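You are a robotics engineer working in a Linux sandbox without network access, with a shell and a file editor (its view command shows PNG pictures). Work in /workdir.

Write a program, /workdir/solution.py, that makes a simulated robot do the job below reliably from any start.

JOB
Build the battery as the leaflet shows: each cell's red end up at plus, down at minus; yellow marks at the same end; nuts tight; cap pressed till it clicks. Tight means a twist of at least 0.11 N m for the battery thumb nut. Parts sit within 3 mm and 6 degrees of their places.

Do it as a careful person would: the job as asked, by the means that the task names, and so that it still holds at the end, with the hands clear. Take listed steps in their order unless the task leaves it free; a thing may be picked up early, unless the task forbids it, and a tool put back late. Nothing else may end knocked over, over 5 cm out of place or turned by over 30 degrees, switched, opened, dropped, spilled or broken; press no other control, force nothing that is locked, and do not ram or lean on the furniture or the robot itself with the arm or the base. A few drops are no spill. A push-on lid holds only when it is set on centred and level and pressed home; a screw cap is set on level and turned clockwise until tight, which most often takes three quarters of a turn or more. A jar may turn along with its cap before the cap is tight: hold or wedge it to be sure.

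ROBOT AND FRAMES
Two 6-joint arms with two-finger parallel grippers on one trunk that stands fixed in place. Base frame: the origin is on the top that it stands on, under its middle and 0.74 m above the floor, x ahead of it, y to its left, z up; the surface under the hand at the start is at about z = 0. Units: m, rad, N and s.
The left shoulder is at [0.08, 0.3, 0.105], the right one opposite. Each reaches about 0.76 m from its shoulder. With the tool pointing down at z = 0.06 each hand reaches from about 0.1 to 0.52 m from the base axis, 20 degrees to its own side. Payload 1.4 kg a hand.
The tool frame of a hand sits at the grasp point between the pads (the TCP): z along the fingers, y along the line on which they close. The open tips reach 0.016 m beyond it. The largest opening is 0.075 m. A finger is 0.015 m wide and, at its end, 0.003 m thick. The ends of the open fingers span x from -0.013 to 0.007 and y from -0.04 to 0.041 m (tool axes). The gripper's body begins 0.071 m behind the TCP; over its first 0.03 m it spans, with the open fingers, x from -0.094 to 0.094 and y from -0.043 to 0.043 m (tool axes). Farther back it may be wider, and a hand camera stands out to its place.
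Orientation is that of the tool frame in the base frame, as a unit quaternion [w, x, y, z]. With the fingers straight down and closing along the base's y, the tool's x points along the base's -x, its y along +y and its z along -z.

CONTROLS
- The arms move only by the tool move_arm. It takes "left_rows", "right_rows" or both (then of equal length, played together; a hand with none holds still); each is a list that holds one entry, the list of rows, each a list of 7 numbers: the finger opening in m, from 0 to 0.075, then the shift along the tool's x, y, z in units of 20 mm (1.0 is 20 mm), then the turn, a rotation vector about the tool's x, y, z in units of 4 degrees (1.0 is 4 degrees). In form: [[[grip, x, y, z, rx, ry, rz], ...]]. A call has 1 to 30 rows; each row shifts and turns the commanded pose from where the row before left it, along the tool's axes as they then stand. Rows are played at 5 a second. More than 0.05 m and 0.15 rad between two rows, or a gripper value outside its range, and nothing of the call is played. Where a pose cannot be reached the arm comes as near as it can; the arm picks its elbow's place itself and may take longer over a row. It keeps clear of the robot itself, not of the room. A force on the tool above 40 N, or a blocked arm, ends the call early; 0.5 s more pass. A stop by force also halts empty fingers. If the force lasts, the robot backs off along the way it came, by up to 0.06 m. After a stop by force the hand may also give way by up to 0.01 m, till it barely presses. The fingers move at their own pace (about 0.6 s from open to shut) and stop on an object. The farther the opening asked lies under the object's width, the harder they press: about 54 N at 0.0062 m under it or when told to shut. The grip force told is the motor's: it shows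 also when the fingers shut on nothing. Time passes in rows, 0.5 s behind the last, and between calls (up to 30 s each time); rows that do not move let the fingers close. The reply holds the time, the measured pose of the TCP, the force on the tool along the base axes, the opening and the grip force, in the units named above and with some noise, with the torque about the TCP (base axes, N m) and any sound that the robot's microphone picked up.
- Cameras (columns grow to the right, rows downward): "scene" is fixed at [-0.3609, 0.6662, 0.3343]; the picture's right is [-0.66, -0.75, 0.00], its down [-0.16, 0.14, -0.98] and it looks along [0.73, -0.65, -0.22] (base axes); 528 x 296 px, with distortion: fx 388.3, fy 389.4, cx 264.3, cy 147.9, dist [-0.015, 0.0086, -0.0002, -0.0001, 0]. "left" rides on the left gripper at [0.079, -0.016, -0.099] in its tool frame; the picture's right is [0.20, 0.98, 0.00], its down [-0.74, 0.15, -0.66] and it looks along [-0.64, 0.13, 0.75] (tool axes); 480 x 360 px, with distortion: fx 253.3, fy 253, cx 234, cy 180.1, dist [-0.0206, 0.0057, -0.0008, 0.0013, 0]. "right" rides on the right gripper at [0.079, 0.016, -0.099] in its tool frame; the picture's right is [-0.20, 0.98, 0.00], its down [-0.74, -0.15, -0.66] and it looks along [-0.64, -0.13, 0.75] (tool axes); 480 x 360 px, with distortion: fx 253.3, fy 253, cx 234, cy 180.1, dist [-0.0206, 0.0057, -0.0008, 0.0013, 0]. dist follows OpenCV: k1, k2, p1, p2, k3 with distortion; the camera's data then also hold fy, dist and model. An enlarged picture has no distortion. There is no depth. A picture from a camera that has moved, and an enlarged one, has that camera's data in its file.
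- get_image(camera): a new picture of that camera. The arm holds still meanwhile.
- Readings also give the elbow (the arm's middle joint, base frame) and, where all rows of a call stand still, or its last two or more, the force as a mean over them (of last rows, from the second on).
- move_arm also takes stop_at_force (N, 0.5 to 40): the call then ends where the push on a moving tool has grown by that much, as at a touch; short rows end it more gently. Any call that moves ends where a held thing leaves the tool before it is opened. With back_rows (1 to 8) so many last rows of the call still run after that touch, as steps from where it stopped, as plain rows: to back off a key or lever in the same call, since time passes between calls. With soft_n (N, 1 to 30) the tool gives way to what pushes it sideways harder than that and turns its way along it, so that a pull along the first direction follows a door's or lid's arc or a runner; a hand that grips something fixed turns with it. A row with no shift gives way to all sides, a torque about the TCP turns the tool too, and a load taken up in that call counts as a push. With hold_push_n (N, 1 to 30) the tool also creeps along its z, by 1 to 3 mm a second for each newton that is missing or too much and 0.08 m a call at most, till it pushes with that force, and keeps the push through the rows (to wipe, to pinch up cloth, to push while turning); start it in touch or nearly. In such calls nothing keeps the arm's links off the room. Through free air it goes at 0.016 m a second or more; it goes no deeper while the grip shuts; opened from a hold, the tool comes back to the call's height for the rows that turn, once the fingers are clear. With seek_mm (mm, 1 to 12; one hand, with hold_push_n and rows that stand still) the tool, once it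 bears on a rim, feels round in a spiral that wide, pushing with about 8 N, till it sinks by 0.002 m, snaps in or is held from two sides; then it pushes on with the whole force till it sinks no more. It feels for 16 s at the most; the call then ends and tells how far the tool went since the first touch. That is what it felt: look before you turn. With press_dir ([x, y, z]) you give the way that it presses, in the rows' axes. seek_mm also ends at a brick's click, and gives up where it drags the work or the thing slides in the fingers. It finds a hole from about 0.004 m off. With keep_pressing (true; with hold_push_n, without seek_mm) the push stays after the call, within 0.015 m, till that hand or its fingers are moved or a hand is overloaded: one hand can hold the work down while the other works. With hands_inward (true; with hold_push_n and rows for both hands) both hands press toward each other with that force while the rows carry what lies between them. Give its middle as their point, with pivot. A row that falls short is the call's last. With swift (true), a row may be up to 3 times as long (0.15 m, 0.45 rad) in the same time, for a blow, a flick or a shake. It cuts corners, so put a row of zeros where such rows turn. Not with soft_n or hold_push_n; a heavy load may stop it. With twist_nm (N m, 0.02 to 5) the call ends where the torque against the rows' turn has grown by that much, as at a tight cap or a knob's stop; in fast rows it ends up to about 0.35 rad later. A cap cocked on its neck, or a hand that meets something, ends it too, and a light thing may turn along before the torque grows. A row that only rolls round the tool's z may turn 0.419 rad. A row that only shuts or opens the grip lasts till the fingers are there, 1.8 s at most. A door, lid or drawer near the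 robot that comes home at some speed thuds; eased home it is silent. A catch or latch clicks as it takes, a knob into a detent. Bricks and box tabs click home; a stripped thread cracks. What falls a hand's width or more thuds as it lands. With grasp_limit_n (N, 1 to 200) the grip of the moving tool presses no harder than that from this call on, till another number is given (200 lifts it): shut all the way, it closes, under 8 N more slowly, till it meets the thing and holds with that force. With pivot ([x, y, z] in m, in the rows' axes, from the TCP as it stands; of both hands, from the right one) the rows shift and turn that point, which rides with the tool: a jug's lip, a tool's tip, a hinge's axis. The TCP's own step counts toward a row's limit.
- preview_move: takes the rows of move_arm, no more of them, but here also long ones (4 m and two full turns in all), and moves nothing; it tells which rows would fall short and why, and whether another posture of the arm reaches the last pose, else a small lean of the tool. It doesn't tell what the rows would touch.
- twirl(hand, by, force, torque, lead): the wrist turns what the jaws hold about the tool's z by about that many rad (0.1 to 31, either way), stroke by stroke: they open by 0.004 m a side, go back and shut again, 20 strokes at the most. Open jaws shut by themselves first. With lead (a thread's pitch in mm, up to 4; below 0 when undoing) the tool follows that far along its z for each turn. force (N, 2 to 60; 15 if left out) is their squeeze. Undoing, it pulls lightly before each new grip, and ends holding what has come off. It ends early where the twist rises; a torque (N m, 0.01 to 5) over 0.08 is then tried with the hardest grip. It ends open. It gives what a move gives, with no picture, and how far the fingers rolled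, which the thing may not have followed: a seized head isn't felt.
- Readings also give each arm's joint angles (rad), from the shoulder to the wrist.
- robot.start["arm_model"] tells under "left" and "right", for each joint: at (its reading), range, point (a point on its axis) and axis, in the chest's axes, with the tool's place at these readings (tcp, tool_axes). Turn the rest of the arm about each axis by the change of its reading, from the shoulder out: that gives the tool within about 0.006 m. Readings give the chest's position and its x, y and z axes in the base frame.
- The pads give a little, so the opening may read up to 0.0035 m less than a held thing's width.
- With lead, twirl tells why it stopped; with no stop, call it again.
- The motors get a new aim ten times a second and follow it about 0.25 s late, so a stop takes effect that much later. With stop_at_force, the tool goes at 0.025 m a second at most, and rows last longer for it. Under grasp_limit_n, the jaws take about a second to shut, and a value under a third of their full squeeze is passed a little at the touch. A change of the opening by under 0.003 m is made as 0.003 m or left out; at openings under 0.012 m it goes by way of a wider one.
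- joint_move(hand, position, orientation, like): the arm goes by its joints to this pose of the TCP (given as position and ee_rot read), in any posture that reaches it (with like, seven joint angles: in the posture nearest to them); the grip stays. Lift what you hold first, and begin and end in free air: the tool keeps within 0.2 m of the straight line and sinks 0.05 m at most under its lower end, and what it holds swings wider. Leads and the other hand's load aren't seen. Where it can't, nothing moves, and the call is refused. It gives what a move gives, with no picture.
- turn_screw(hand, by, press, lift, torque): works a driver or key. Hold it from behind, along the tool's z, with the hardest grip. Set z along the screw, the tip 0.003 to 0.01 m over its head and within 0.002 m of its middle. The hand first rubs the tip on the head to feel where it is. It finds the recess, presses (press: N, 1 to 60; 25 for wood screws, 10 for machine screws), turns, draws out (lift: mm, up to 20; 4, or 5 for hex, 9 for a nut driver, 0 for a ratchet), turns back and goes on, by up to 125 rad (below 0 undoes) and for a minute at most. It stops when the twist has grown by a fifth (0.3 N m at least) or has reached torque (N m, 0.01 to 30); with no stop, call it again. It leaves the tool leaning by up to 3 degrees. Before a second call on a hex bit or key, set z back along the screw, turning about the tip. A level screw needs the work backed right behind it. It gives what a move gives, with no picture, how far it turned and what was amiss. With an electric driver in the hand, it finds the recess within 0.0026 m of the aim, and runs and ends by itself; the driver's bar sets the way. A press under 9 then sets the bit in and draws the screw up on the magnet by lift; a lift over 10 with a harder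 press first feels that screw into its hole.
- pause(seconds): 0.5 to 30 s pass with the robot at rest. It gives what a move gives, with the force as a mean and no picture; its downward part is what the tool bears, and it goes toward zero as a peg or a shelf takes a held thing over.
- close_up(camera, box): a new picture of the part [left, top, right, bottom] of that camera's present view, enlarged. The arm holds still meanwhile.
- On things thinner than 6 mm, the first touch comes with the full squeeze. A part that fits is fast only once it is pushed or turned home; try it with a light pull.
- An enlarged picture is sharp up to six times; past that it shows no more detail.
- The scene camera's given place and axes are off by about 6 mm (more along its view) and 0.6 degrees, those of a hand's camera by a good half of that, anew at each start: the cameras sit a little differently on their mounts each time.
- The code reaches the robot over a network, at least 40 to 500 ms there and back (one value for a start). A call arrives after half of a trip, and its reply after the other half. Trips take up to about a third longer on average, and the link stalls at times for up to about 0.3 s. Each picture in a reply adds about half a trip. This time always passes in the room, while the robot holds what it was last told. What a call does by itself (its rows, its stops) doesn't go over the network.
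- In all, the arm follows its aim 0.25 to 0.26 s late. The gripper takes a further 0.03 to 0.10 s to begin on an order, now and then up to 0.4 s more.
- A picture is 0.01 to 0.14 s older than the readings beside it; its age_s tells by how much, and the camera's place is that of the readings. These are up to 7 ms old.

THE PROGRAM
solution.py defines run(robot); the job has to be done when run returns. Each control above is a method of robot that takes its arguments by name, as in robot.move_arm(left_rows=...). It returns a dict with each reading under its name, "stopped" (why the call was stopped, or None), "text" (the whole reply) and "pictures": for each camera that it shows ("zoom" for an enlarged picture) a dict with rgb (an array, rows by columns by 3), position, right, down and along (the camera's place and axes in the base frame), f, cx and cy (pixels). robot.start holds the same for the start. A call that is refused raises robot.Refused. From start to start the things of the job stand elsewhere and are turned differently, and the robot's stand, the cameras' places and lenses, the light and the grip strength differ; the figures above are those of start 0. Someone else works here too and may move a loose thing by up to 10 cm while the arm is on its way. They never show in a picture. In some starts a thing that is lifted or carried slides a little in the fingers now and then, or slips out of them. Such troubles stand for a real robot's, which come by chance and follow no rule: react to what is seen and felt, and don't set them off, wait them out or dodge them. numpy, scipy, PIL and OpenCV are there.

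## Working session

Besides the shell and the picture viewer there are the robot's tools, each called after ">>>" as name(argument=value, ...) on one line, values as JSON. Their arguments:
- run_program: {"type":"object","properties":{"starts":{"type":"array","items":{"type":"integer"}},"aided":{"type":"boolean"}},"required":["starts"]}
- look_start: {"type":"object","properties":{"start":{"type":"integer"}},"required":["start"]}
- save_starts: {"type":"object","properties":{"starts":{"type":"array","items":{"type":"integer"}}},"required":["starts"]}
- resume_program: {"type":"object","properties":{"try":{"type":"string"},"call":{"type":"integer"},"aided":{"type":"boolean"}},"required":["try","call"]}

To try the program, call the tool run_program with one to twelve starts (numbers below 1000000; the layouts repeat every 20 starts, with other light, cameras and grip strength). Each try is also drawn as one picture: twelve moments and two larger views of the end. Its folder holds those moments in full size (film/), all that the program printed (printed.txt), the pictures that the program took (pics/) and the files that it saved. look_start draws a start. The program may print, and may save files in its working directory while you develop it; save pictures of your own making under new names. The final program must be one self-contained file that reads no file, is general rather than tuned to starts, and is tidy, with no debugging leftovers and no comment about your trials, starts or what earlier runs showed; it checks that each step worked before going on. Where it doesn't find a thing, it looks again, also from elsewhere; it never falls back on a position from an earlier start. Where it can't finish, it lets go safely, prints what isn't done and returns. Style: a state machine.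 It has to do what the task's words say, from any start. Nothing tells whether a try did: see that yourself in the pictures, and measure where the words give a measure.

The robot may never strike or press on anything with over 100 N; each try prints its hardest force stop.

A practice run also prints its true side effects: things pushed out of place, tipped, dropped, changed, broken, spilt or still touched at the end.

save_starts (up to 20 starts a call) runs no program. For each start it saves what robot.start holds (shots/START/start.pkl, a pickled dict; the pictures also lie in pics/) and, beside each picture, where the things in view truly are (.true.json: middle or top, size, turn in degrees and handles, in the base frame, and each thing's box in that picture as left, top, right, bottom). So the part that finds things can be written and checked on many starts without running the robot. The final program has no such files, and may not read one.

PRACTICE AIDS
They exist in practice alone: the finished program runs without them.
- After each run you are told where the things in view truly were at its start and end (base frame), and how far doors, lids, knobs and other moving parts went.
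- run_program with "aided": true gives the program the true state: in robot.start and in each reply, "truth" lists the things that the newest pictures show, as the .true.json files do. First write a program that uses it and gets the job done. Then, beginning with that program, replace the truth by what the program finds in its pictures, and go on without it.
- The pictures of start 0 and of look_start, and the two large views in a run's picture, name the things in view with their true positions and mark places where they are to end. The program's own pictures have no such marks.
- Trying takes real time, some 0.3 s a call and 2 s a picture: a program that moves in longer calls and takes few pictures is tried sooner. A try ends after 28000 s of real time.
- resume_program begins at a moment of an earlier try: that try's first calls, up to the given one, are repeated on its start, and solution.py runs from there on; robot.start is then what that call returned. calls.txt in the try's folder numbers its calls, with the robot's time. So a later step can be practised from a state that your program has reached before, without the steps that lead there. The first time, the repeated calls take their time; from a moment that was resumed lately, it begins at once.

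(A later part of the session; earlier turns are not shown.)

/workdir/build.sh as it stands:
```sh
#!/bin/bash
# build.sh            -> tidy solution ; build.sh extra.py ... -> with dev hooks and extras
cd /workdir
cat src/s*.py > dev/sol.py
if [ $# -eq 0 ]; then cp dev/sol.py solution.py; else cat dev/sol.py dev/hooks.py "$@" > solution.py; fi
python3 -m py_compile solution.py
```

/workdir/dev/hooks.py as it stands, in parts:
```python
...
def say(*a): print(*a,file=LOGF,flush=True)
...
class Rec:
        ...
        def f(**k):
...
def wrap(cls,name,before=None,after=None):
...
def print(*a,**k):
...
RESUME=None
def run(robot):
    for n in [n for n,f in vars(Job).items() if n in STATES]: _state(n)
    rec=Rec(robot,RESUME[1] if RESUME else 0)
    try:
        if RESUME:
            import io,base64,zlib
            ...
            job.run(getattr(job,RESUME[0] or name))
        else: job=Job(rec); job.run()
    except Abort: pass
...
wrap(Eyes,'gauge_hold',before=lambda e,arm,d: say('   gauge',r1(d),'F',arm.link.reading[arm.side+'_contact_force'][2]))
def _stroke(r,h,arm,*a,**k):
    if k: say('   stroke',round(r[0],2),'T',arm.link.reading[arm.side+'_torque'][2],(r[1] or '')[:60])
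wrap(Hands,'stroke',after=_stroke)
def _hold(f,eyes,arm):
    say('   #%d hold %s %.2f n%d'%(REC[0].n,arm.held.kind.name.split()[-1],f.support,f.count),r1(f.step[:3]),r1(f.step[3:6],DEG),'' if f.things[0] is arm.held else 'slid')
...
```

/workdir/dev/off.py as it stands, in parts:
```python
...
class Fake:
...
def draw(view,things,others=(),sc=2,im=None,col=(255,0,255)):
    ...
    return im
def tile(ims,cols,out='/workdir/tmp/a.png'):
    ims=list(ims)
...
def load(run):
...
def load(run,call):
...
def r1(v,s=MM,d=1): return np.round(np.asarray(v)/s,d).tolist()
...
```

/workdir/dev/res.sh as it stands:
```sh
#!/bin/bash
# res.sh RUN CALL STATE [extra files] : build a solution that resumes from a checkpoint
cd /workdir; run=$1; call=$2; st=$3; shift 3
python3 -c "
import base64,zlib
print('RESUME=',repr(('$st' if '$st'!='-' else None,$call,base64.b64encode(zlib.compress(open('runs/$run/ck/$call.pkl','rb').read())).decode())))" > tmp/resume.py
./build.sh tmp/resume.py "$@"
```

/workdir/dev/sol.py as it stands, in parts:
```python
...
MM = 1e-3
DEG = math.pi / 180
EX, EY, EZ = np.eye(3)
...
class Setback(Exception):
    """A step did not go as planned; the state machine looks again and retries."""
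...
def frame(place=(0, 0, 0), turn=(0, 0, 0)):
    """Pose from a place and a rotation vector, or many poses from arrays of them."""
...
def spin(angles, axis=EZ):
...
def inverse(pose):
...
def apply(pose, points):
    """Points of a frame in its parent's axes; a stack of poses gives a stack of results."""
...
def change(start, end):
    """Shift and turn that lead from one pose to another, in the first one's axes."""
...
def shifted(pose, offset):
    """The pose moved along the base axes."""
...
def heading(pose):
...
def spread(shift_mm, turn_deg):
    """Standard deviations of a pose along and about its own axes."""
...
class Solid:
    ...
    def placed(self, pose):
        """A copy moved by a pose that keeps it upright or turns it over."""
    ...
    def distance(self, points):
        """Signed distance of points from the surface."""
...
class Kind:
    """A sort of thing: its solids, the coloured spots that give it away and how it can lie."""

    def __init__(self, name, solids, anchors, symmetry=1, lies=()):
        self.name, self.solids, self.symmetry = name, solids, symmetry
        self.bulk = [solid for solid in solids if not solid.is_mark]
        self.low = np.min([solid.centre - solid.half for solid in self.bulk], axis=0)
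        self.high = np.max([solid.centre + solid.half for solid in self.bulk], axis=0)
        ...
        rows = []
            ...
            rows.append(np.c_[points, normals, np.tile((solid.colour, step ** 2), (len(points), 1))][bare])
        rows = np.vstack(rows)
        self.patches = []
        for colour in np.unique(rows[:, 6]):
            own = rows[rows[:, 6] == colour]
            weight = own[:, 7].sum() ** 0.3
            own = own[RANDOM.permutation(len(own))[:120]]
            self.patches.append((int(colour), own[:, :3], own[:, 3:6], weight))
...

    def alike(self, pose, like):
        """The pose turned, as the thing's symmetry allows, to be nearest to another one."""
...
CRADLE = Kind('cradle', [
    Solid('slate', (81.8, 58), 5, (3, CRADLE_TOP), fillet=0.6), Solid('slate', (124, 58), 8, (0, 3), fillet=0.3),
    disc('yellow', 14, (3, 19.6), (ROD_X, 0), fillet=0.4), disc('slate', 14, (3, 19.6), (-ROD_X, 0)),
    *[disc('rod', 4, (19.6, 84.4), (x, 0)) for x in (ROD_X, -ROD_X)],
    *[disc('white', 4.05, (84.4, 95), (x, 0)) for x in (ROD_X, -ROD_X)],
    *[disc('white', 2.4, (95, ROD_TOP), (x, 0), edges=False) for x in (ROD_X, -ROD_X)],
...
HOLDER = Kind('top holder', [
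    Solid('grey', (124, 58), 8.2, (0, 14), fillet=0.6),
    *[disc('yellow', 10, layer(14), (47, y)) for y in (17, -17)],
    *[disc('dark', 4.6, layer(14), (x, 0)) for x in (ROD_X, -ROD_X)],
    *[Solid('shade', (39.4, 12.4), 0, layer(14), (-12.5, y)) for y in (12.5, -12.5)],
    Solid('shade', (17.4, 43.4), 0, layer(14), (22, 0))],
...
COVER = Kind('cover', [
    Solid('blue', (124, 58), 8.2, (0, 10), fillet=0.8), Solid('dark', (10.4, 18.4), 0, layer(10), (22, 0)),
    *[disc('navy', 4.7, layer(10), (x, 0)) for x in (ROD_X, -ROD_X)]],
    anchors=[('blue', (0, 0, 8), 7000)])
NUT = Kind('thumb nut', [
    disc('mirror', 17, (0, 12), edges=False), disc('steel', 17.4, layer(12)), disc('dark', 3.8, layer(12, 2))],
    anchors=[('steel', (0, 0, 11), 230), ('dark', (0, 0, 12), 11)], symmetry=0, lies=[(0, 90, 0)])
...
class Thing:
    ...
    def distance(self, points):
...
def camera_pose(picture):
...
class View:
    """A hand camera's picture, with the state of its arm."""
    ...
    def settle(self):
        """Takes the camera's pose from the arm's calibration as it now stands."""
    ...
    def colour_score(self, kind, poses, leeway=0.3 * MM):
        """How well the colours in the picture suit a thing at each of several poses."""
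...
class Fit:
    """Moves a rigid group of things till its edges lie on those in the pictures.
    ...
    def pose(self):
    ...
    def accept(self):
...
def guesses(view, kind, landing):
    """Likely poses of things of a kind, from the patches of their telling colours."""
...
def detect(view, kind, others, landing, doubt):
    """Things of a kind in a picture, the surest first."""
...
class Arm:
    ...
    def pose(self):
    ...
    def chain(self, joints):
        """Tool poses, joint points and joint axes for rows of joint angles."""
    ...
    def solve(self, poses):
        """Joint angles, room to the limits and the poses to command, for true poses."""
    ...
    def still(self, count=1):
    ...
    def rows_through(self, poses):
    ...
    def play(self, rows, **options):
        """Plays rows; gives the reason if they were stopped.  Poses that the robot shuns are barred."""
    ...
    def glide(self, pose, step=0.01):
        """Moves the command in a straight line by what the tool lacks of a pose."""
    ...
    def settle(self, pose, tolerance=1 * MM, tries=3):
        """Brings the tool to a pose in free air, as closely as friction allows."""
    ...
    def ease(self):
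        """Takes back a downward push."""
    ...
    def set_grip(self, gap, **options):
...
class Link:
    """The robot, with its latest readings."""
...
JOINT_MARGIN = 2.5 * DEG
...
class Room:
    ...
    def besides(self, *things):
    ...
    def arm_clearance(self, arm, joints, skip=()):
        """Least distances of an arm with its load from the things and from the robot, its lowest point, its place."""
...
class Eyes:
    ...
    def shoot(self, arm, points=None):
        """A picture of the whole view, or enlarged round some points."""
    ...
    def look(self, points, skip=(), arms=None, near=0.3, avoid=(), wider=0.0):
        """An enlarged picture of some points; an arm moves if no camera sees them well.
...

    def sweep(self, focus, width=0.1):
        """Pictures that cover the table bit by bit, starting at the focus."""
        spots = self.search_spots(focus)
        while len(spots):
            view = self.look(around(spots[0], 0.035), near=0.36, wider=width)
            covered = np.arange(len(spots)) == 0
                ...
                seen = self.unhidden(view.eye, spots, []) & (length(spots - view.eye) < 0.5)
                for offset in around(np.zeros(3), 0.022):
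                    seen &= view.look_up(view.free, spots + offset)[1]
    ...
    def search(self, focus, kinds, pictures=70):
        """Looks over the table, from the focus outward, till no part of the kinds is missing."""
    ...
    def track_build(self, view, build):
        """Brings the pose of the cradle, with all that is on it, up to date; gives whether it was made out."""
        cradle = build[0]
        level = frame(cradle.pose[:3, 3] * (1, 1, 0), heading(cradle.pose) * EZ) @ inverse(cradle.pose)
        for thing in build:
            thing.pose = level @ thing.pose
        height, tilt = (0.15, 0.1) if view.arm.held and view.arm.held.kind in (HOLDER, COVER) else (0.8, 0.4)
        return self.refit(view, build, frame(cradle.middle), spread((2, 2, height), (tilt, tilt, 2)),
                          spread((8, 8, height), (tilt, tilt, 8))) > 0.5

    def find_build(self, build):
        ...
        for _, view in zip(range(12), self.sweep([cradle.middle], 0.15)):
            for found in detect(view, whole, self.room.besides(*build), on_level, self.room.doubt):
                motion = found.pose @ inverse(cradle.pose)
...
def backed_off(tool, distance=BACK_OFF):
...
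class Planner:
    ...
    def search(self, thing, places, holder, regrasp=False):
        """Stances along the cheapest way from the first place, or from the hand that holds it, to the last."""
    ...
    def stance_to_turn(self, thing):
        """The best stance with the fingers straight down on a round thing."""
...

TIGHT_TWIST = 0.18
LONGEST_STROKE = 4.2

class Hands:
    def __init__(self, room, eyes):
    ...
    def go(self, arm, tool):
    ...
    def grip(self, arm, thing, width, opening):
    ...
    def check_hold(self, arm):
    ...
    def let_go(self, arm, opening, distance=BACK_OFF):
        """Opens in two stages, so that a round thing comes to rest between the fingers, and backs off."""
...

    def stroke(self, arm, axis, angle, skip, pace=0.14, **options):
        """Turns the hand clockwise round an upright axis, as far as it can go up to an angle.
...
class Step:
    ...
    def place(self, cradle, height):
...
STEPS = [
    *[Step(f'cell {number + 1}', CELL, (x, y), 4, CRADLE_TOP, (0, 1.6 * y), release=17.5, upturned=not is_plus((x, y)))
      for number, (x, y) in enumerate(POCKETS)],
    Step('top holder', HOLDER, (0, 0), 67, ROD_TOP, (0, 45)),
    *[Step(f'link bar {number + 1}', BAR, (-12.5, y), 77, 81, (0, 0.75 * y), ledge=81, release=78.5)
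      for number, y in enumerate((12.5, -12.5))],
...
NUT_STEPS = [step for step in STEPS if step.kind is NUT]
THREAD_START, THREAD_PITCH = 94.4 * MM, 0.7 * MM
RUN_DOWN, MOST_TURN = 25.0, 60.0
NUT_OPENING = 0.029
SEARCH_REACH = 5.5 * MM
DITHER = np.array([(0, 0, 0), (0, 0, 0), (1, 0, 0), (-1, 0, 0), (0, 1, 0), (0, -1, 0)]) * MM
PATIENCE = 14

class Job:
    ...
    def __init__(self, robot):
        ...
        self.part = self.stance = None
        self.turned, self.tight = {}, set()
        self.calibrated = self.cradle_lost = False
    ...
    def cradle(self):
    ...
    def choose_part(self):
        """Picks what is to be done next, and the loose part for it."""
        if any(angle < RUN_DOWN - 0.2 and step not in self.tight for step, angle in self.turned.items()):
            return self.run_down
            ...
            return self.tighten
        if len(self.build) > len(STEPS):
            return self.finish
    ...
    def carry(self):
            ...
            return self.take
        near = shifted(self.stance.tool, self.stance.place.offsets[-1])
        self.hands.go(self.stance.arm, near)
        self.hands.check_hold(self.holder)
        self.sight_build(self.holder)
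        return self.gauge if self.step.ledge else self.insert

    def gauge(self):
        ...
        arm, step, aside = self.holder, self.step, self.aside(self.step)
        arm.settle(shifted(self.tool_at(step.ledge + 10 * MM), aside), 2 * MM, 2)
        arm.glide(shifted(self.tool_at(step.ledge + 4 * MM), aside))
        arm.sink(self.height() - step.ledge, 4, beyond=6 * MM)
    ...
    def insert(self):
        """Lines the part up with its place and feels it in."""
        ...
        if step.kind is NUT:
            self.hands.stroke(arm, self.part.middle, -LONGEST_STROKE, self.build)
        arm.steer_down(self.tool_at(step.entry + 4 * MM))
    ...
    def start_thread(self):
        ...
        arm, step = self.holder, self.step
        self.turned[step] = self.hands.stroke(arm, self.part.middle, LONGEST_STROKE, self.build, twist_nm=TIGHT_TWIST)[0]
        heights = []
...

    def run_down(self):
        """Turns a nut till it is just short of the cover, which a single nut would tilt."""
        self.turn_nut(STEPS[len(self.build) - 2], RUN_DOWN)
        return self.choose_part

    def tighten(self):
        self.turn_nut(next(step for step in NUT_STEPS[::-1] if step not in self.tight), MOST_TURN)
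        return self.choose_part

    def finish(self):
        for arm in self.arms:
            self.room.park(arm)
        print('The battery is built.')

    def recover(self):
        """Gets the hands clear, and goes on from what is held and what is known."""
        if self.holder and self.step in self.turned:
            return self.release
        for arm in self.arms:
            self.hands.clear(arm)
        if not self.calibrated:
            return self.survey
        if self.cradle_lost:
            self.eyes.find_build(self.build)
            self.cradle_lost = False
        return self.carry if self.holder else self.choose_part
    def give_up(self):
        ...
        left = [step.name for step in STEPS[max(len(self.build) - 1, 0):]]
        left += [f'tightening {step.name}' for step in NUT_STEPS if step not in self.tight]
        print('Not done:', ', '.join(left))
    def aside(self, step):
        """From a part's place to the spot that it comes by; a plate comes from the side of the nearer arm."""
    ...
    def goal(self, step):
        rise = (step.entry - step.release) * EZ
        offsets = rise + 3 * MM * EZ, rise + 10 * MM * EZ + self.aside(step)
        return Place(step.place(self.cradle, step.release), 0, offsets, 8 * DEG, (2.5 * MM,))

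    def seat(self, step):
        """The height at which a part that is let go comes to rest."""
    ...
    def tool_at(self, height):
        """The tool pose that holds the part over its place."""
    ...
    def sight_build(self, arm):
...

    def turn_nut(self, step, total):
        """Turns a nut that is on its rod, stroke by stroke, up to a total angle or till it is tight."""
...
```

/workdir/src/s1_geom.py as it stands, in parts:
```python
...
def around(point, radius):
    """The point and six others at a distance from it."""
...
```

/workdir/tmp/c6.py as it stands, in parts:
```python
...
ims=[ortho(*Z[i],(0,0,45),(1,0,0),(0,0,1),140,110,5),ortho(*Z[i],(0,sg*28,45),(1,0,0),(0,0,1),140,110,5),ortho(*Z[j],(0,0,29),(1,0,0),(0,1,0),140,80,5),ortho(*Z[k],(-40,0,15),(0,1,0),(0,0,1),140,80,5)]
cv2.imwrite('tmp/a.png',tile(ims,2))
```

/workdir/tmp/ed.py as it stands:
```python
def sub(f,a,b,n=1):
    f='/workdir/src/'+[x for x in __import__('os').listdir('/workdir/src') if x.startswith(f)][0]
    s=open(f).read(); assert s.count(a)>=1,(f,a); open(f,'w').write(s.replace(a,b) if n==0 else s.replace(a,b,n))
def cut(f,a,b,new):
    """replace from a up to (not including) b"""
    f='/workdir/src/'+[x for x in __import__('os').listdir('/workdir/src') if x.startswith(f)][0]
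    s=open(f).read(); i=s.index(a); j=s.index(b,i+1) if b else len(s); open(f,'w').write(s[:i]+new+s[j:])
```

```bash
cd /workdir && cat > tmp/e2.py <<'E'
import sys; sys.path.insert(0,'/workdir/tmp')
from ed import *
cut('s7',"TIGHT_TWIST = 0.18","class Hands",'''class Stroke:
    """A turn of the hand in steps of a pace, under a push that keeps the work from turning along.

    It ends early where the twist has grown by the given amount.
    """

    def __init__(self, angle, pace=0.141, push=0, twist=0):
        self.angle, self.pace, self.push, self.twist = angle, pace, push, twist


WIND_BACK = Stroke(-4.2)
START = Stroke(4.2, twist=0.18)
RUN = Stroke(4.2, push=14, twist=0.1)
FIRM = Stroke(0.7, 0.035, push=28, twist=0.2)


''')
cut('s7',"    def stroke(self",None,'''    def turn(self, arm, axis, stroke, skip):
        """Turns the hand clockwise round an upright axis, as far as it can go in a stroke.

        Gives the angle turned and whether the twist ended it.
        """
        start = arm.pose
        angles = np.linspace(0, stroke.angle, 1 + math.ceil(abs(stroke.angle) / stroke.pace))
        joints, room, commands = arm.solve(frame(axis) @ spin(-angles) @ frame(-axis) @ start)
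        free = (room > JOINT_MARGIN) & (self.room.arm_clearance(arm, joints, skip)[0] > 0.004).all(1)
        count = 1 + np.argmin(np.r_[free[1:], False])
        if stroke.push:
            arm.play(arm.still(8), hold_push_n=stroke.push)
        if stroke is FIRM:
            arm.glide(shifted(start, arm.pose[:3, 3] - start[:3, 3]))
        stopped = arm.play(arm.rows_through(commands[:count]), **({'twist_nm': stroke.twist} if stroke.twist else {}))
        arm.ease()
        if stopped and 'torque grew' not in stopped:
            raise Setback(f'the {arm.side} arm was {stopped}')
        half = angles[count - 1] / 2
        return half - heading(spin(half) @ arm.pose @ inverse(start)), bool(stopped)


''')
sub('s8',"self.hands.stroke(arm, self.part.middle, -LONGEST_STROKE, self.build)","self.hands.turn(arm, self.part.middle, WIND_BACK, self.build)")
sub('s8',"self.hands.stroke(arm, self.part.middle, LONGEST_STROKE, self.build, twist_nm=TIGHT_TWIST)[0]","self.hands.turn(arm, self.part.middle, START, self.build)[0]")
sub('s8',"RUN_DOWN, MOST_TURN = 25.0, 60.0","RUN_DOWN, MOST_STROKES = 22.0, 16\nTIGHTENING = [NUT_STEPS[1], NUT_STEPS[0], NUT_STEPS[1]]")
sub('s8',"self.turned, self.tight = {}, set()","self.turned, self.tightened = {}, 0")
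cut('s8',"        if any(angle < RUN_DOWN","        if len(self.build) > len(STEPS)",'''        if len(self.turned) == 1 and self.turned[NUT_STEPS[0]] < RUN_DOWN:
            return self.run_down
        if len(self.turned) == len(NUT_STEPS) and self.tightened < len(TIGHTENING):
            return self.tighten
''')
cut('s8',"    def run_down(self):","    def finish(self)",'''    def run_down(self):
        """Turns the first nut till it is just short of the cover, which a single nut would tilt."""
        step = NUT_STEPS[0]
        stance = self.reach_nut(step)
        for _ in range(MOST_STROKES):
            self.turn_nut(step, stance, RUN)
            if self.turned[step] >= RUN_DOWN:
                self.hands.let_go(stance.arm, NUT_OPENING, 0.02)
                return self.choose_part
        raise Setback(f'the {step.name} does not run down')

    def tighten(self):
        """Runs a nut down till it meets its seat, and gives it a firm twist there."""
        step = TIGHTENING[self.tightened]
        stance, stroke = self.reach_nut(step), FIRM if step in TIGHTENING[:self.tightened] else RUN
        for _ in range(MOST_STROKES):
            stopped = self.turn_nut(step, stance, stroke)
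            if stopped and stroke is FIRM:
                self.hands.let_go(stance.arm, NUT_OPENING, 0.02)
                self.tightened += 1
                return self.choose_part
            stroke = FIRM if stopped else RUN
        raise Setback(f'the {step.name} does not come tight')

''')
sub('s8',"for step in NUT_STEPS if step not in self.tight]","for step in NUT_STEPS if step not in TIGHTENING[:self.tightened]]")
cut('s8',"    def turn_nut(self","def run(robot)",'''    def nut_of(self, step):
        nut = self.build[STEPS.index(step) + 1]
        nut.pose = NUT.alike(step.place(self.cradle, self.seat(step)), nut.pose)
        return nut

    def reach_nut(self, step):
        """Brings an open hand over a nut that is on its rod."""
        stance = self.planner.stance_to_turn(self.nut_of(step))
        stance.arm.set_grip(NUT_OPENING)
        self.hands.go(stance.arm, backed_off(stance.tool, 0.02))
        return stance

    def turn_nut(self, step, stance, stroke):
        """Takes a new grip on a nut and turns it by one stroke; gives whether the twist ended it."""
        arm, hold = stance.arm, inverse(stance.tool) @ stance.place.pose
        self.hands.turn(arm, self.nut_of(step).middle, WIND_BACK, self.build)
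        self.sight_build(arm)
        nut = self.nut_of(step)
        arm.settle(NUT.alike(nut.pose, arm.pose @ hold) @ inverse(hold), 0.8 * MM)
        self.hands.grip(arm, nut, stance.width, NUT_OPENING)
        angle, stopped = self.hands.turn(arm, apply(arm.pose, hold[:3, 3]), stroke, self.build)
        self.turned[step] += angle
        arm.set_grip(NUT_OPENING)
        return stopped


''')
E
python3 tmp/e2.py && python3 - <<'E'
s=open('/workdir/dev/hooks.py').read()
i=s.index("def _stroke("); j=s.index("def _hold(")
s=s[:i]+'''def _stroke(r,h,arm,axis,stroke,skip):
    if stroke is not WIND_BACK: say('   stroke','FIRM' if stroke is FIRM else '',round(r[0],2),'STOP' if r[1] else '')
wrap(Hands,'turn',after=_stroke)
'''+s[j:]
open('/workdir/dev/hooks.py','w').write(s)
E
cat > dev/x2.py <<'E'
STOP[0]=2
def _fix(job): job.__dict__.setdefault('tightened',0)
wrap(Job,'run',before=lambda job,*a: _fix(job))
def _tell(r,job,step,stance,stroke):
    if r or stroke is FIRM:
        rec=REC[0]; arm=stance.arm
        job.eyes.shoot(arm,apply(job.cradle.pose,CRADLE.corners))
        c=[t for t in rec.truth if t['name']=='cell cradle']; n=[t for t in rec.truth if t['name']=='battery thumb nut']
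        say('   EXP %.1f'%job.turned[step],[(*t['centre'][:2],t['yaw'],t['tilt']) for t in c],[(t['centre'][2],(t['yaw']-c[0]['yaw'])%360 if c else t['yaw']) for t in sorted(n,key=lambda t:t['centre'][1])])
wrap(Job,'turn_nut',after=_tell)
E
dev/res.sh 024_start0 1084 choose_part dev/x2.py
```

```text
(no output)
```

>>> resume_program(try="024_start0", call=1084, aided=true)

```text
start 0: the program ran to its end; ended at 1776 s after 138 calls; force stops 0; side effects: none; picture: runs/029_start0/film.png
truly, at the start (base frame, m): round cell middle [0.218, 0.432, 0.039], turned 145.0 degrees; round cell middle [0.281, 0.441, 0.039], turned -111.0 degrees; round cell middle [0.256, 0.359, 0.039], turned -85.0 degrees; round cell middle [0.316, 0.364, 0.039], turned -85.0 degrees; round cell middle [0.275, 0.324, 0.039], turned 21.0 degrees; round cell middle [0.369, 0.241, 0.035], turned -107.0 degrees; link bar middle [0.122, -0.119, 0.005], turned -138.0 degrees; link bar middle [0.183, -0.02, 0.005], turned -99.0 degrees; top holder middle [0.272, -0.08, 0.011], turned -90.0 degrees; terminal block middle [0.322, -0.178, 0.015], turned -90.0 degrees; battery cover middle [0.362, -0.08, 0.009], turned -90.0 degrees; battery thumb nut middle [0.38, -0.178, 0.01], turned -90.0 degrees; battery thumb nut middle [0.38, -0.226, 0.01], turned -90.0 degrees; dust cap middle [0.216, -0.063, 0.011], turned 70.0 degrees; cell tray middle [0.278, 0.361, 0.01], turned -85.0 degrees; battery kit tray middle [0.304, -0.13, 0.005], turned -90.0 degrees
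truly, at the end (base frame, m): cell cradle middle [0.305, 0.043, 0.048], turned 42.0 degrees; round cell middle [0.316, 0.069, 0.039], turned 92.0 degrees; round cell middle [0.279, 0.036, 0.039], turned 179.0 degrees; round cell middle [0.297, 0.052, 0.039], turned -8.0 degrees; top holder middle [0.305, 0.043, 0.074], turned 42.0 degrees; terminal block middle [0.321, 0.057, 0.088], turned 42.0 degrees; battery cover middle [0.305, 0.043, 0.086], turned 42.0 degrees; battery thumb nut middle [0.344, 0.078, 0.097], turned 40.0 degrees; battery thumb nut middle [0.267, 0.008, 0.096], turned -137.0 degrees; dust cap middle [0.219, -0.081, 0.011], turned 71.0 degrees; cell tray middle [0.278, 0.361, 0.01], turned -85.0 degrees; battery kit tray middle [0.308, -0.146, 0.005], turned -89.0 degrees; battery leaflet middle [0.563, 0.082, 0.133], turned -84.0 degrees
ABORT Setback: the cradle was not found again.
3 setbacks
```

```bash
cd /workdir && grep -v "hold_push\|refit\| hold \|stock\|twist_nm" runs/029_start0/dev.txt | cut -c1-260 | tr -s ' ' | tr '\n' '|' | cut -c1-5000
```

```text
choose_part #1084 t1507 r0 dust cap|tighten #1084 t1507 r0 | stroke 4.05 | stroke 4.05 | stroke 4.2 | stroke 4.17 STOP| EXP 41.5 [(0.311, 0.113, -75.0, 0)] [(0.098, 112.0), (0.096, 197.0)]| stroke FIRM 0.58 STOP| EXP 42.0 [(0.311, 0.113, -75.0, 0)] [(0.098, 112.0), (0.096, 174.0)]|choose_part #1144 t1644 r166 dust cap|tighten #1144 t1644 r166 | stroke 4.19 | stroke 4.2 | !! Setback: the cradle is no longer where it was.|recover #1172 t1708 r249 | !! Setback: the cradle was not found again.|recover #1196 t1738 r270 | !! Setback: the cradle was not found again.|end #1222 r293|
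```

```bash
cd /workdir && cat > dev/calls.py <<'E'
"""calls.py RUN from to [side]"""
import pickle,sys,re
run=sys.argv[1]; lo,hi=int(sys.argv[2]),int(sys.argv[3])
log=pickle.load(open(f'/workdir/runs/{run}/log.pkl','rb')); n0=int(re.search(r'#(\d+)',open(f'/workdir/runs/{run}/dev.txt').read()).group(1))
for i,(n,k,r) in enumerate(log,n0):
    if not lo<=i<=hi: continue
    if 'left_position' in r:
        s='left' if 'left_rows' in k else 'right'; R=k.get(s+'_rows',[[]])[0]
        print(i,s[0],len(R),*[round(v*1000,1) for v in r[s+'_position']],'g%.1f'%(r[s+'_finger_gap']*1000),'F',*r[s+'_contact_force'],'T',r[s+'_torque'][2],'j',r[s+'_joint angles'][-1],*[f'{a[:4]}={b}' for a,b in k.items() if not a.endswith('rows')],(r.get('stopped') or '')[:60])
    else: print(i,n,[(*t['centre'],t['yaw']) for t in r.get('truth') or [] if 'cradle' in t['name']])
E
python3 dev/calls.py 029_start0 1146 1172; grep refit runs/029_start0/dev.txt | cut -c1-100
```

```text
1146 l 8 325.3 58.8 137.8 g29.2 F -0.6 0.3 -0.2 T 0.01 j 1.695 
1147 l 2 325.7 58.1 136.1 g29.2 F 3.9 -3.0 2.0 T -0.07 j 1.979 
1148 close_up [(0.311, 0.113, 0.048, -75.0)]
1149 l 3 325.5 57.9 115.5 g29.2 F 0.8 0.1 1.5 T 0.0 j 1.979 
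1150 l 1 325.0 57.0 112.2 g29.2 F 5.8 -3.3 2.4 T 0.08 j 1.993 
1151 l 1 324.0 57.3 113.1 g29.2 F 1.5 -1.6 0.7 T 0.04 j 1.988 
1152 l 2 324.9 56.7 113.2 g16.3 F 1.9 -1.9 0.8 T -0.01 j 1.99 
1153 l 8 324.2 56.0 111.6 g16.3 F 1.5 0.4 12.6 T 0.03 j 1.988 hold=14 
1154 l 30 323.8 57.4 112.2 g16.3 F -1.9 -1.4 11.9 T 0.14 j -1.97 twis=0.1 
1155 l 3 324.0 57.6 112.5 g16.3 F -5.3 3.1 2.7 T 0.11 j -1.972 
1156 l 2 323.9 57.3 113.4 g29.2 F 0.4 -0.8 0.3 T 0.02 j -1.969 
1157 l 30 319.8 53.4 107.0 g29.2 F 2.5 -2.1 4.0 T -0.06 j 1.963 
1158 l 3 320.1 53.7 106.9 g29.2 F 0.4 0.5 3.2 T -0.04 j 1.965 
1159 l 3 319.9 53.5 107.0 g29.2 F -1.1 1.2 1.2 T 0.0 j 1.965 
1160 close_up [(0.293, 0.108, 0.048, -53.0)]
1161 l 2 327.5 60.5 109.0 g29.2 F 6.1 -4.2 1.9 T 0.11 j 1.967 
1162 l 1 327.0 64.0 110.4 g29.2 F 2.0 -2.3 1.1 T 0.01 j 1.969 
1163 l 1 325.1 63.3 111.2 g29.2 F -5.3 4.5 -3.5 T -0.05 j 1.969 
1164 l 2 325.7 63.9 111.3 g17.0 F -1.2 0.8 1.2 T -0.01 j 1.969 
1165 l 8 325.6 63.4 110.1 g17.0 F 2.0 -0.3 11.9 T 0.01 j 1.965 hold=14 
1166 l 30 321.5 60.7 110.1 g17.0 F -1.3 -1.4 9.0 T 0.15 j -1.993 twis=0.1 
1167 l 3 321.6 60.9 110.4 g16.6 F -4.8 0.8 3.7 T 0.06 j -2.002 
1168 l 3 321.7 60.9 110.5 g16.6 F -3.6 1.9 2.8 T 0.04 j -2.002 
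1169 l 2 321.5 60.8 111.2 g28.9 F 0.4 -0.7 1.2 T 0.02 j -2.002 
1170 l 30 334.0 57.2 110.5 g30.0 F 4.9 -2.6 5.9 T -0.44 j 1.918 
1171 l 3 333.4 57.9 110.3 g30.0 F -1.4 0.4 2.3 T -0.33 j 1.918 
1172 close_up [(0.306, 0.042, 0.048, 40.0)]
   #1088 refit cradle 1.00 n125 [-0.6, 0.8, 0.6] [-0.3, 0.3, -2.1] 
   #1100 refit cradle 0.92 n140 [1.7, 2.0, -0.2] [-0.2, -0.5, 0.5] wide
   #1111 refit cradle 0.97 n114 [-2.4, -2.0, -0.0] [0.4, -0.7, -3.1] wide
   #1122 refit cradle 0.89 n116 [-1.6, -0.8, -0.4] [0.2, -0.7, -1.6] wide
   #1132 refit cradle 0.98 n114 [-2.4, -3.3, 0.4] [-0.4, 0.5, -0.2] wide
   #1148 refit cradle 0.80 n327 [0.6, 1.1, -0.7] [-0.0, 0.1, -0.3] wide
   #1160 refit cradle 0.84 n398 [-16.7, -4.3, -1.5] [0.1, -0.1, 21.7] wide
   #1172 refit cradle 0.00 n376 [4.9, 0.9, -0.3] [-0.0, -0.1, -5.4] wide
```

```bash
cd /workdir && cat > tmp/e3.py <<'E'
import sys; sys.path.insert(0,'/workdir/tmp')
from ed import *
cut('s8',"    def turn_nut(self","def run(robot)",'''    def turn_nut(self, step, stance, stroke):
        """Takes a new grip on a nut and turns it by one stroke; gives whether the twist ended it."""
        arm, hold = stance.arm, inverse(stance.tool) @ stance.place.pose

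        def tool(height):
            return shifted(NUT.alike(self.nut_of(step).pose, arm.pose @ hold) @ inverse(hold), height * EZ)

        arm.settle(tool(14 * MM), 2.5 * MM)
        self.hands.turn(arm, self.nut_of(step).middle, WIND_BACK, self.build)
        self.sight_build(arm)
        arm.settle(tool(7 * MM), 2 * MM, 2)
        arm.settle(tool(0), 0.8 * MM)
        self.hands.grip(arm, self.nut_of(step), stance.width, NUT_OPENING)
        angle, stopped = self.hands.turn(arm, apply(arm.pose, hold[:3, 3]), stroke, self.build)
        self.turned[step] += angle
        arm.set_grip(NUT_OPENING)
        return stopped


''')
E
python3 tmp/e3.py; ./build.sh /dev/null; cat > tmp/p2.py <<'E'
import sys; sys.path.insert(0,'/workdir/dev')
from off import *
import re
run='029_start0'; job=load(run,1172)
log=pickle.load(open(f'/workdir/runs/{run}/log.pkl','rb')); n0=1084
build=job.build; cradle=build[0]
whole = Kind('battery', [solid.placed(inverse(cradle.pose) @ thing.pose) for thing in build for solid in thing.kind.solids], [])
whole.anchors = [(colour, apply(inverse(cradle.pose) @ thing.pose, place), area) for thing in build for colour, place, area in thing.kind.anchors if thing.kind in (CRADLE, HOLDER, COVER)]
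ims=[]
for i,(n,k,r) in enumerate(log,n0):
    if 'left_position' in r: job.link.reading=r
    if 1172<i<1186 and n=='close_up':
        v=View(job.arms[k['camera']=='right'],r['pictures']['zoom']); v.raw=r['pictures']['zoom']['rgb']
        g=sorted(guesses(v,whole,on_level),key=lambda g:-g[0]); print(i,[(round(s,2),r1(p[:2,3]),round(heading(p)/DEG)) for s,p in g[:3]],[(t['centre'],t['yaw']) for t in r['truth'] if 'cradle' in t['name']])
        th=[]
        for s,p in g[:1]:
            t=Thing(whole,p); f=Fit([t],[v],job.room.besides(*build),frame(t.middle),spread((6,6,.5),(.7,.7,8))); f.accept(); th=[t]; print('   fit',f.support,f.count,v.colour_score(whole,t.pose[None]))
        ims.append(draw(v,th,sc=1))
tile(ims[:6],3)
E
python3 tmp/p2.py
```

```text
1174 [(np.float64(0.36), [297.9, 48.0], 43)] [([0.305, 0.043, 0.048], 42.0)]
   fit 0.9047619047619048 273 [0.376]
1176 [(np.float64(0.43), [260.2, 21.6], 32), (np.float64(0.38), [521.1, 124.1], 127)] [([0.305, 0.043, 0.048], 42.0)]
   fit 0.7375 160 [0.4307]
1178 [(np.float64(0.38), [517.3, -6.2], 170), (np.float64(0.36), [429.9, 55.7], -98)] [([0.305, 0.043, 0.048], 42.0)]
   fit 0.39097744360902253 133 [0.3729]
1180 [(np.float64(0.38), [260.8, 44.9], 30), (np.float64(0.38), [260.5, 44.6], 28), (np.float64(0.37), [261.6, 45.0], 43)] [([0.305, 0.043, 0.048], 42.0)]
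   fit 0.2064343163538874 373 [0.375]
1182 [(np.float64(0.39), [517.4, 95.3], 170), (np.float64(0.39), [468.0, 137.1], -172), (np.float64(0.38), [286.0, 36.8], 51)] [([0.305, 0.043, 0.048], 42.0)]
   fit 0.036458333333333336 192 [0.3641]
1184 [(np.float64(0.34), [472.2, 100.3], 150)] [([0.305, 0.043, 0.048], 42.0)]
   fit 0.11627906976744186 258 [0.3294]
```

View /workdir/tmp/a.png

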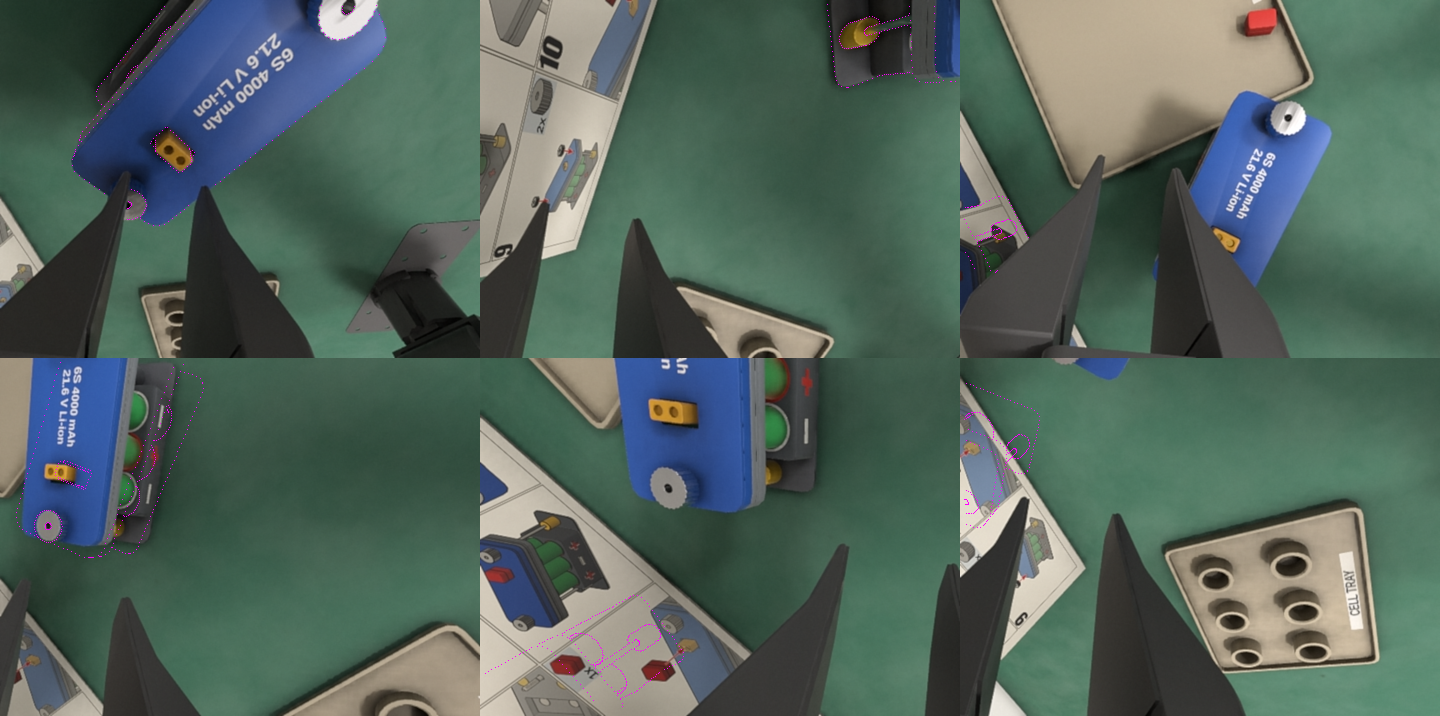

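```bash
cd /workdir && cat > tmp/e4.py <<'E'
import sys; sys.path.insert(0,'/workdir/tmp')
from ed import *
sub('s2','''    """A sort of thing: its solids, the coloured spots that give it away and how it can lie."""

    def __init__(self, name, solids, anchors, symmetry=1, lies=()):''','''    """A sort of thing: its solids, the coloured spots that give it away and how it can lie.

    Of a thing that is told by its top alone, only the colours that are open to the sky count.
    """

    def __init__(self, name, solids, anchors, symmetry=1, lies=(), by_top=False):''')
sub('s2',"""        rows = np.vstack(rows)
        self.patches = []
""","""        rows = np.vstack(rows)
        if by_top:
            above = rows[:, :3] + np.arange(1, 100, 3)[:, None, None] * MM * EZ
            rows = rows[(rows[:, 5] > 0) & np.all([solid.distance(above) > 0 for solid in self.bulk], axis=(0, 1))]
        self.patches = []
""")
sub('s5','''    def sweep(self, focus, width=0.1):
        """Pictures that cover the table bit by bit, starting at the focus."""''','''    def sweep(self, focus, size=0.035):
        """Pictures that cover the table bit by bit, starting at the focus, for things up to a size."""''')
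sub('s5',"view = self.look(around(spots[0], 0.035), near=0.36, wider=width)","view = self.look(around(spots[0], size), near=0.36, wider=3 * size)")
sub('s5',"around(np.zeros(3), 0.022)","around(np.zeros(3), 0.63 * size)")
cut('s5',"        cradle = build[0]\n        whole = Kind(","            for found in detect(view, whole",'''        cradle = build[0]
        places = [(thing.kind, inverse(cradle.pose) @ thing.pose) for thing in build]
        whole = Kind('battery', [solid.placed(pose) for kind, pose in places for solid in kind.solids], [], by_top=True)
        whole.anchors = [(colour, apply(pose, spot), area) for kind, pose in places
                         for colour, spot, area in kind.anchors if kind is not NUT and pose[2, 2] > 0]
        for _, view in zip(range(12), self.sweep([cradle.middle], 0.09)):
''')
sub('s8',"""        near = shifted(self.stance.tool, self.stance.place.offsets[-1])
        self.hands.go(self.stance.arm, near)
        self.hands.check_hold(self.holder)
        self.sight_build(self.holder)
""","""        arm = self.holder
        self.hands.go(arm, shifted(self.stance.tool, self.stance.place.offsets[-1]))
        self.hands.check_hold(arm)
        self.sight_build(arm)
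        arm.settle(shifted(self.tool_at(self.step.entry + 9 * MM), self.aside(self.step)), 3 * MM, 2)
""")
sub('s8',"""        arm.settle(shifted(self.tool_at(step.ledge + 10 * MM), aside), 2 * MM, 2)
""","")
sub('s8',"""        offsets = rise + 3 * MM * EZ, rise + 10 * MM * EZ + self.aside(step)
""","""        offsets = (rise + 3 * MM * EZ, rise + 9 * MM * EZ + self.aside(step),
                   (HOVER - step.release) * EZ + self.aside(step))
""")
sub('s8',"SEARCH_REACH = 5.5 * MM\n","SEARCH_REACH = 5.5 * MM\nHOVER = 0.109\n")
E
python3 tmp/e4.py; grep -n "def around" -A5 src/s1_geom.py; ./build.sh /dev/null; python3 - <<'E'
s=open('/workdir/tmp/p2.py').read()
i=s.index("whole = "); j=s.index("ims=[]")
s=s[:i]+'''places = [(thing.kind, inverse(cradle.pose) @ thing.pose) for thing in build]
whole = Kind('battery', [solid.placed(pose) for kind, pose in places for solid in kind.solids], [], by_top=True)
whole.anchors = [(colour, apply(pose, spot), area) for kind, pose in places for colour, spot, area in kind.anchors if kind is not NUT and pose[2, 2] > 0]
'''+s[j:]
s=s.replace("        th=[]\n","        th=[]; t0=time.time(); print('  detect',[(r1(t.pose[:2,3]),round(heading(t.pose)/DEG),round(t.merit,2)) for t in detect(v,whole,job.room.besides(*build),on_level,.005)],round(time.time()-t0,1))\n").replace("g[:1]:","g[:0]:").replace("round(s,2)","round(float(s),2)")
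open('/workdir/tmp/p2.py','w').write(s)
E
python3 tmp/p2.py
```

```text
100:def around(point, radius):
101-    """The point and six others at a distance from it."""
102-    return point + radius * np.r_[np.zeros((1, 3)), np.eye(3), -np.eye(3)]
103-
104-
105-def spread(shift_mm, turn_deg):
1174 [(0.76, [297.1, 47.5], 42), (0.74, [296.9, 46.2], 43), (0.5, [281.8, 59.3], 64)] [([0.305, 0.043, 0.048], 42.0)]
  detect [([295.7, 47.9], 42, np.float64(0.68))] 0.5
1176 [(0.38, [527.8, 184.1], -172), (0.38, [255.1, 50.4], -6), (0.35, [328.2, 78.8], -18)] [([0.305, 0.043, 0.048], 42.0)]
  detect [] 0.1
1178 [(0.57, [298.3, 43.7], 49), (0.4, [428.5, 55.4], -95), (0.37, [276.7, 19.0], 48)] [([0.305, 0.043, 0.048], 42.0)]
  detect [([294.2, 48.1], 44, np.float64(0.54))] 0.3
1180 [(0.7, [265.2, 38.3], 39), (0.7, [265.1, 39.0], 40), (0.69, [265.9, 37.2], 42)] [([0.305, 0.043, 0.048], 42.0)]
  detect [([263.4, 38.0], 47, np.float64(0.41))] 1.1
1182 [(0.63, [278.9, 40.6], 41), (0.63, [278.9, 40.9], 40), (0.62, [280.8, 38.7], 44)] [([0.305, 0.043, 0.048], 42.0)]
  detect [([284.3, 38.8], 48, np.float64(0.45))] 1.1
1184 [(0.4, [453.7, 69.3], 122)] [([0.305, 0.043, 0.048], 42.0)]
  detect [] 0.0
```

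```bash
cd /workdir && python3 - <<'E'
s=open('/workdir/tmp/p2.py').read()
s=s.replace("        ims.append(","        th=detect(v,whole,job.room.besides(*build),on_level,.005); print(k['camera'],r1(v.joints,DEG,0),r1(v.eye))\n        if i in (1180,1182): ims.append(").replace("tile(ims[:6],3)","tile(ims,2)")
open('/workdir/tmp/p3.py','w').write(s)
E
python3 tmp/p3.py | grep "^left\|^right"
```

```text
left [35.0, 15.0, 87.0, 78.0, 90.0, 111.0] [317.7, -5.6, 216.1]
left [-0.0, 17.0, 81.0, 72.0, 76.0, 104.0] [440.0, 119.6, 274.2]
left [25.0, 20.0, 90.0, 61.0, 52.0, 82.0] [329.5, 8.2, 259.2]
left [5.0, -5.0, 98.0, 76.0, 53.0, 39.0] [225.7, 141.8, 321.3]
left [11.0, -4.0, 103.0, 79.0, 69.0, 47.0] [215.1, 126.0, 278.4]
left [26.0, 0.0, 89.0, 74.0, 92.0, 81.0] [272.6, 53.9, 287.4]
```

View /workdir/tmp/a.png

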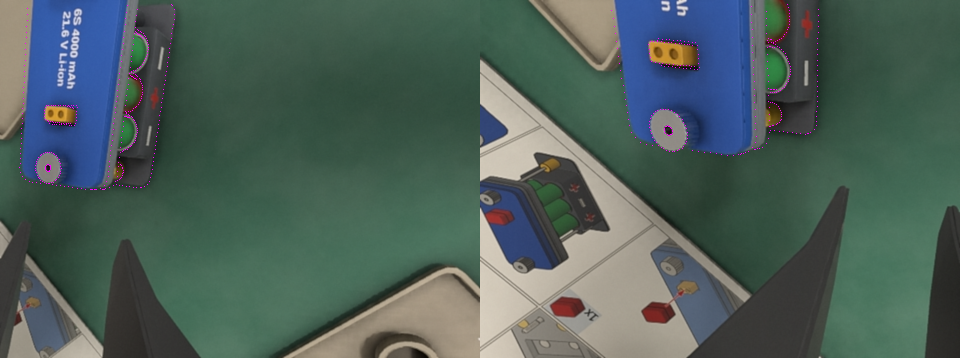

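```bash
cd /workdir && cat >> tmp/p2.py <<'E'
print('----')
for i,(n,k,r) in enumerate(log,n0):
    if 'left_position' in r: job.link.reading=r; last=(r,k)
    if 1172<i<1200 and n=='close_up':
        a=job.arms[k['camera']=='right']; p=r['pictures']['zoom']; v=View(a,p); c=change(a.read_pose,v.read_pose)
        print(i,r1(c[:3]),r1(c[3:],DEG),p.get('age_s'),a.link.reading[a.side+'_joint angles'][2],r1(change(a.read_pose,a.chain(a.joints)[0][0])[:3]),[l for l in last[0]['text'].split('\n') if not l.startswith(('left','right','chest','t:'))])
print(r1(job.arms[0].errors[:18],DEG),r1(job.arms[0].errors[18:21]),r1(job.arms[0].errors[21:24],DEG))
E
python3 tmp/p2.py | sed -n '/----/,$p' | cut -c1-200
```

```text
----
1174 [0.7, -1.0, 0.4] [0.1, 0.2, -0.0] 0.019 0.0 [-0.2, -0.4, -0.1] []
1176 [0.9, -0.7, 0.4] [-0.0, 0.2, -0.0] 0.048 0.0 [0.3, -0.1, -0.0] []
1178 [0.4, -0.9, 0.3] [-0.0, 0.2, -0.1] 0.02 0.0 [-0.1, -0.4, -0.5] []
1180 [0.3, -0.5, 0.6] [-0.1, 0.1, -0.1] 0.049 0.0 [-0.1, -0.4, 0.1] []
1182 [0.4, -0.6, 0.4] [-0.1, 0.1, -0.0] 0.036 0.0 [-0.1, -0.3, -0.3] []
1184 [0.8, -0.8, 0.3] [-0.0, 0.1, -0.0] 0.038 0.0 [0.0, -0.4, -0.2] []
1186 [0.5, -1.3, 0.7] [-0.0, 0.1, 0.0] 0.045 0.0 [-0.4, -0.5, -0.6] []
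1188 [0.4, -0.7, 1.1] [0.0, 0.0, -0.1] 0.034 0.0 [0.2, 0.1, 0.7] []
1190 [0.3, -0.4, 0.1] [-0.0, 0.1, -0.1] 0.019 0.0 [-0.2, -0.2, -0.2] []
1192 [0.6, -0.9, 0.4] [-0.1, 0.0, -0.0] 0.037 0.0 [-0.1, -0.1, -0.1] []
1194 [1.8, -0.5, 0.4] [0.0, 0.1, 0.1] 0.026 0.0 [-0.1, -0.0, 0.1] []
1196 [0.2, -0.5, 0.4] [-0.1, 0.1, -0.0] 0.022 0.0 [0.1, -0.1, -0.2] []
1198 [0.4, -0.4, 0.5] [0.0, 0.1, -0.0] 0.022 0.0 [0.1, 0.3, 0.2] []
[-0.4, -0.2, -0.2, 1.9, -1.3, -1.2, 0.0, 0.1, 0.1, 0.2, 0.5, 0.0, -0.0, -0.0, 0.0, 0.0, -0.0, -0.0] [1.1, 2.8, -1.4] [0.1, -0.6, 0.1]
```

```bash
cd /workdir && cat >> tmp/p2.py <<'E'
print('====')
P=frame((.2957,.0479,0),(0,0,42*DEG))
for i,(n,k,r) in enumerate(log,n0):
    if 'left_position' in r: job.link.reading=r
    if i in (1174,1178,1180,1182):
        v=View(job.arms[k['camera']=='right'],r['pictures']['zoom']); t=detect(v,whole,[],on_level,.005)[0]
        f=Fit([t],[v],[],frame(t.middle),spread(30,10),(6,4,3,2,1.5,1,.6,.6)); f.accept(); print(i,round(f.support,2),f.count,r1(t.pose[:3,3]),r1(change(P,t.pose)[3:],DEG),'cam',r1(change(v.pose,P@inverse(t.pose)@v.pose)[:3]),r1(change(v.pose,P@inverse(t.pose)@v.pose)[3:],DEG),k['box'],round(v.focal,1),v.centre)
for run in ('022_start0','022_start3'):
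    log=pickle.load(open(f'/workdir/runs/{run}/log.pkl','rb')); link=Link(Fake(log[0][2])); E={'left':[],'right':[]}
    for n,k,r in log[1:]:
        if 'left_position' in r: link.reading=r
        if n=='close_up': a=link.arms[k['camera']=='right']; E[a.side].append(change(a.read_pose,camera_pose(r['pictures']['zoom'])@inverse(a.mount)))
    for s in E: print(run,s,r1(np.mean(E[s],0)[:3]),r1(np.mean(E[s],0)[3:],DEG,2),'sd',r1(np.std(E[s],0)[:3]),r1(np.std(E[s],0)[3:],DEG,2),'first',r1(np.mean(E[s][:3],0)[:3]))
    print(log[0][2]['pictures']['left']['position'],log[0][2]['pictures']['left']['right'],log[0][2]['left_position'])
E
python3 tmp/p2.py | sed -n '/====/,$p' | cut -c1-220
```

```text
====
1174 0.92 274 [295.8, 48.0, -1.6] [0.4, -0.1, 0.1] cam [1.2, 2.3, -0.6] [0.4, -0.3, -0.1] [104, 0, 480, 282] 317.0 [166.5 228.5]
1178 0.86 195 [292.8, 48.3, -11.9] [3.4, -2.5, 2.5] cam [5.9, 18.3, -12.8] [3.9, -2.1, 2.0] [88, 8, 480, 302] 304.0 [179.3 209.3]
1180 0.89 447 [263.4, 35.4, -16.3] [7.8, 2.1, 3.3] cam [22.4, 34.3, -0.8] [0.7, -8.6, 1.0] [188, 0, 480, 219] 408.4 [ 76.6 294.4]
1182 0.84 338 [285.7, 38.4, -15.0] [5.2, -0.1, 4.6] cam [20.3, 28.6, 6.2] [1.6, -6.5, 2.0] [0, 31, 268, 232] 443.1 [418.9 265.5]
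022_start0 left [0.6, -0.1, 0.4] [-0.14, 0.05, -0.05] sd [0.4, 0.5, 0.2] [0.09, 0.07, 0.06] first [0.5, 0.1, 0.2]
022_start0 right [0.1, 0.4, -0.2] [-0.0, 0.16, -0.06] sd [0.4, 0.5, 0.3] [0.09, 0.1, 0.05] first [0.7, 0.5, -0.1]
[0.3215 0.2806 0.211 ] [-0.2034  0.9791 -0.0021] [0.3976, 0.2962, 0.1094]
022_start3 left [-0.1, 0.1, 0.1] [0.01, -0.06, -0.01] sd [0.3, 0.3, 0.2] [0.07, 0.07, 0.06] first [-0.3, -0.0, 0.2]
022_start3 right [-0.1, -0.5, 0.3] [-0.08, -0.06, 0.05] sd [0.3, 0.5, 0.2] [0.04, 0.05, 0.06] first [-0.2, -0.3, 0.2]
[0.3207 0.2804 0.2107] [-0.1982  0.9802 -0.0011] [0.3975, 0.2962, 0.1093]
```

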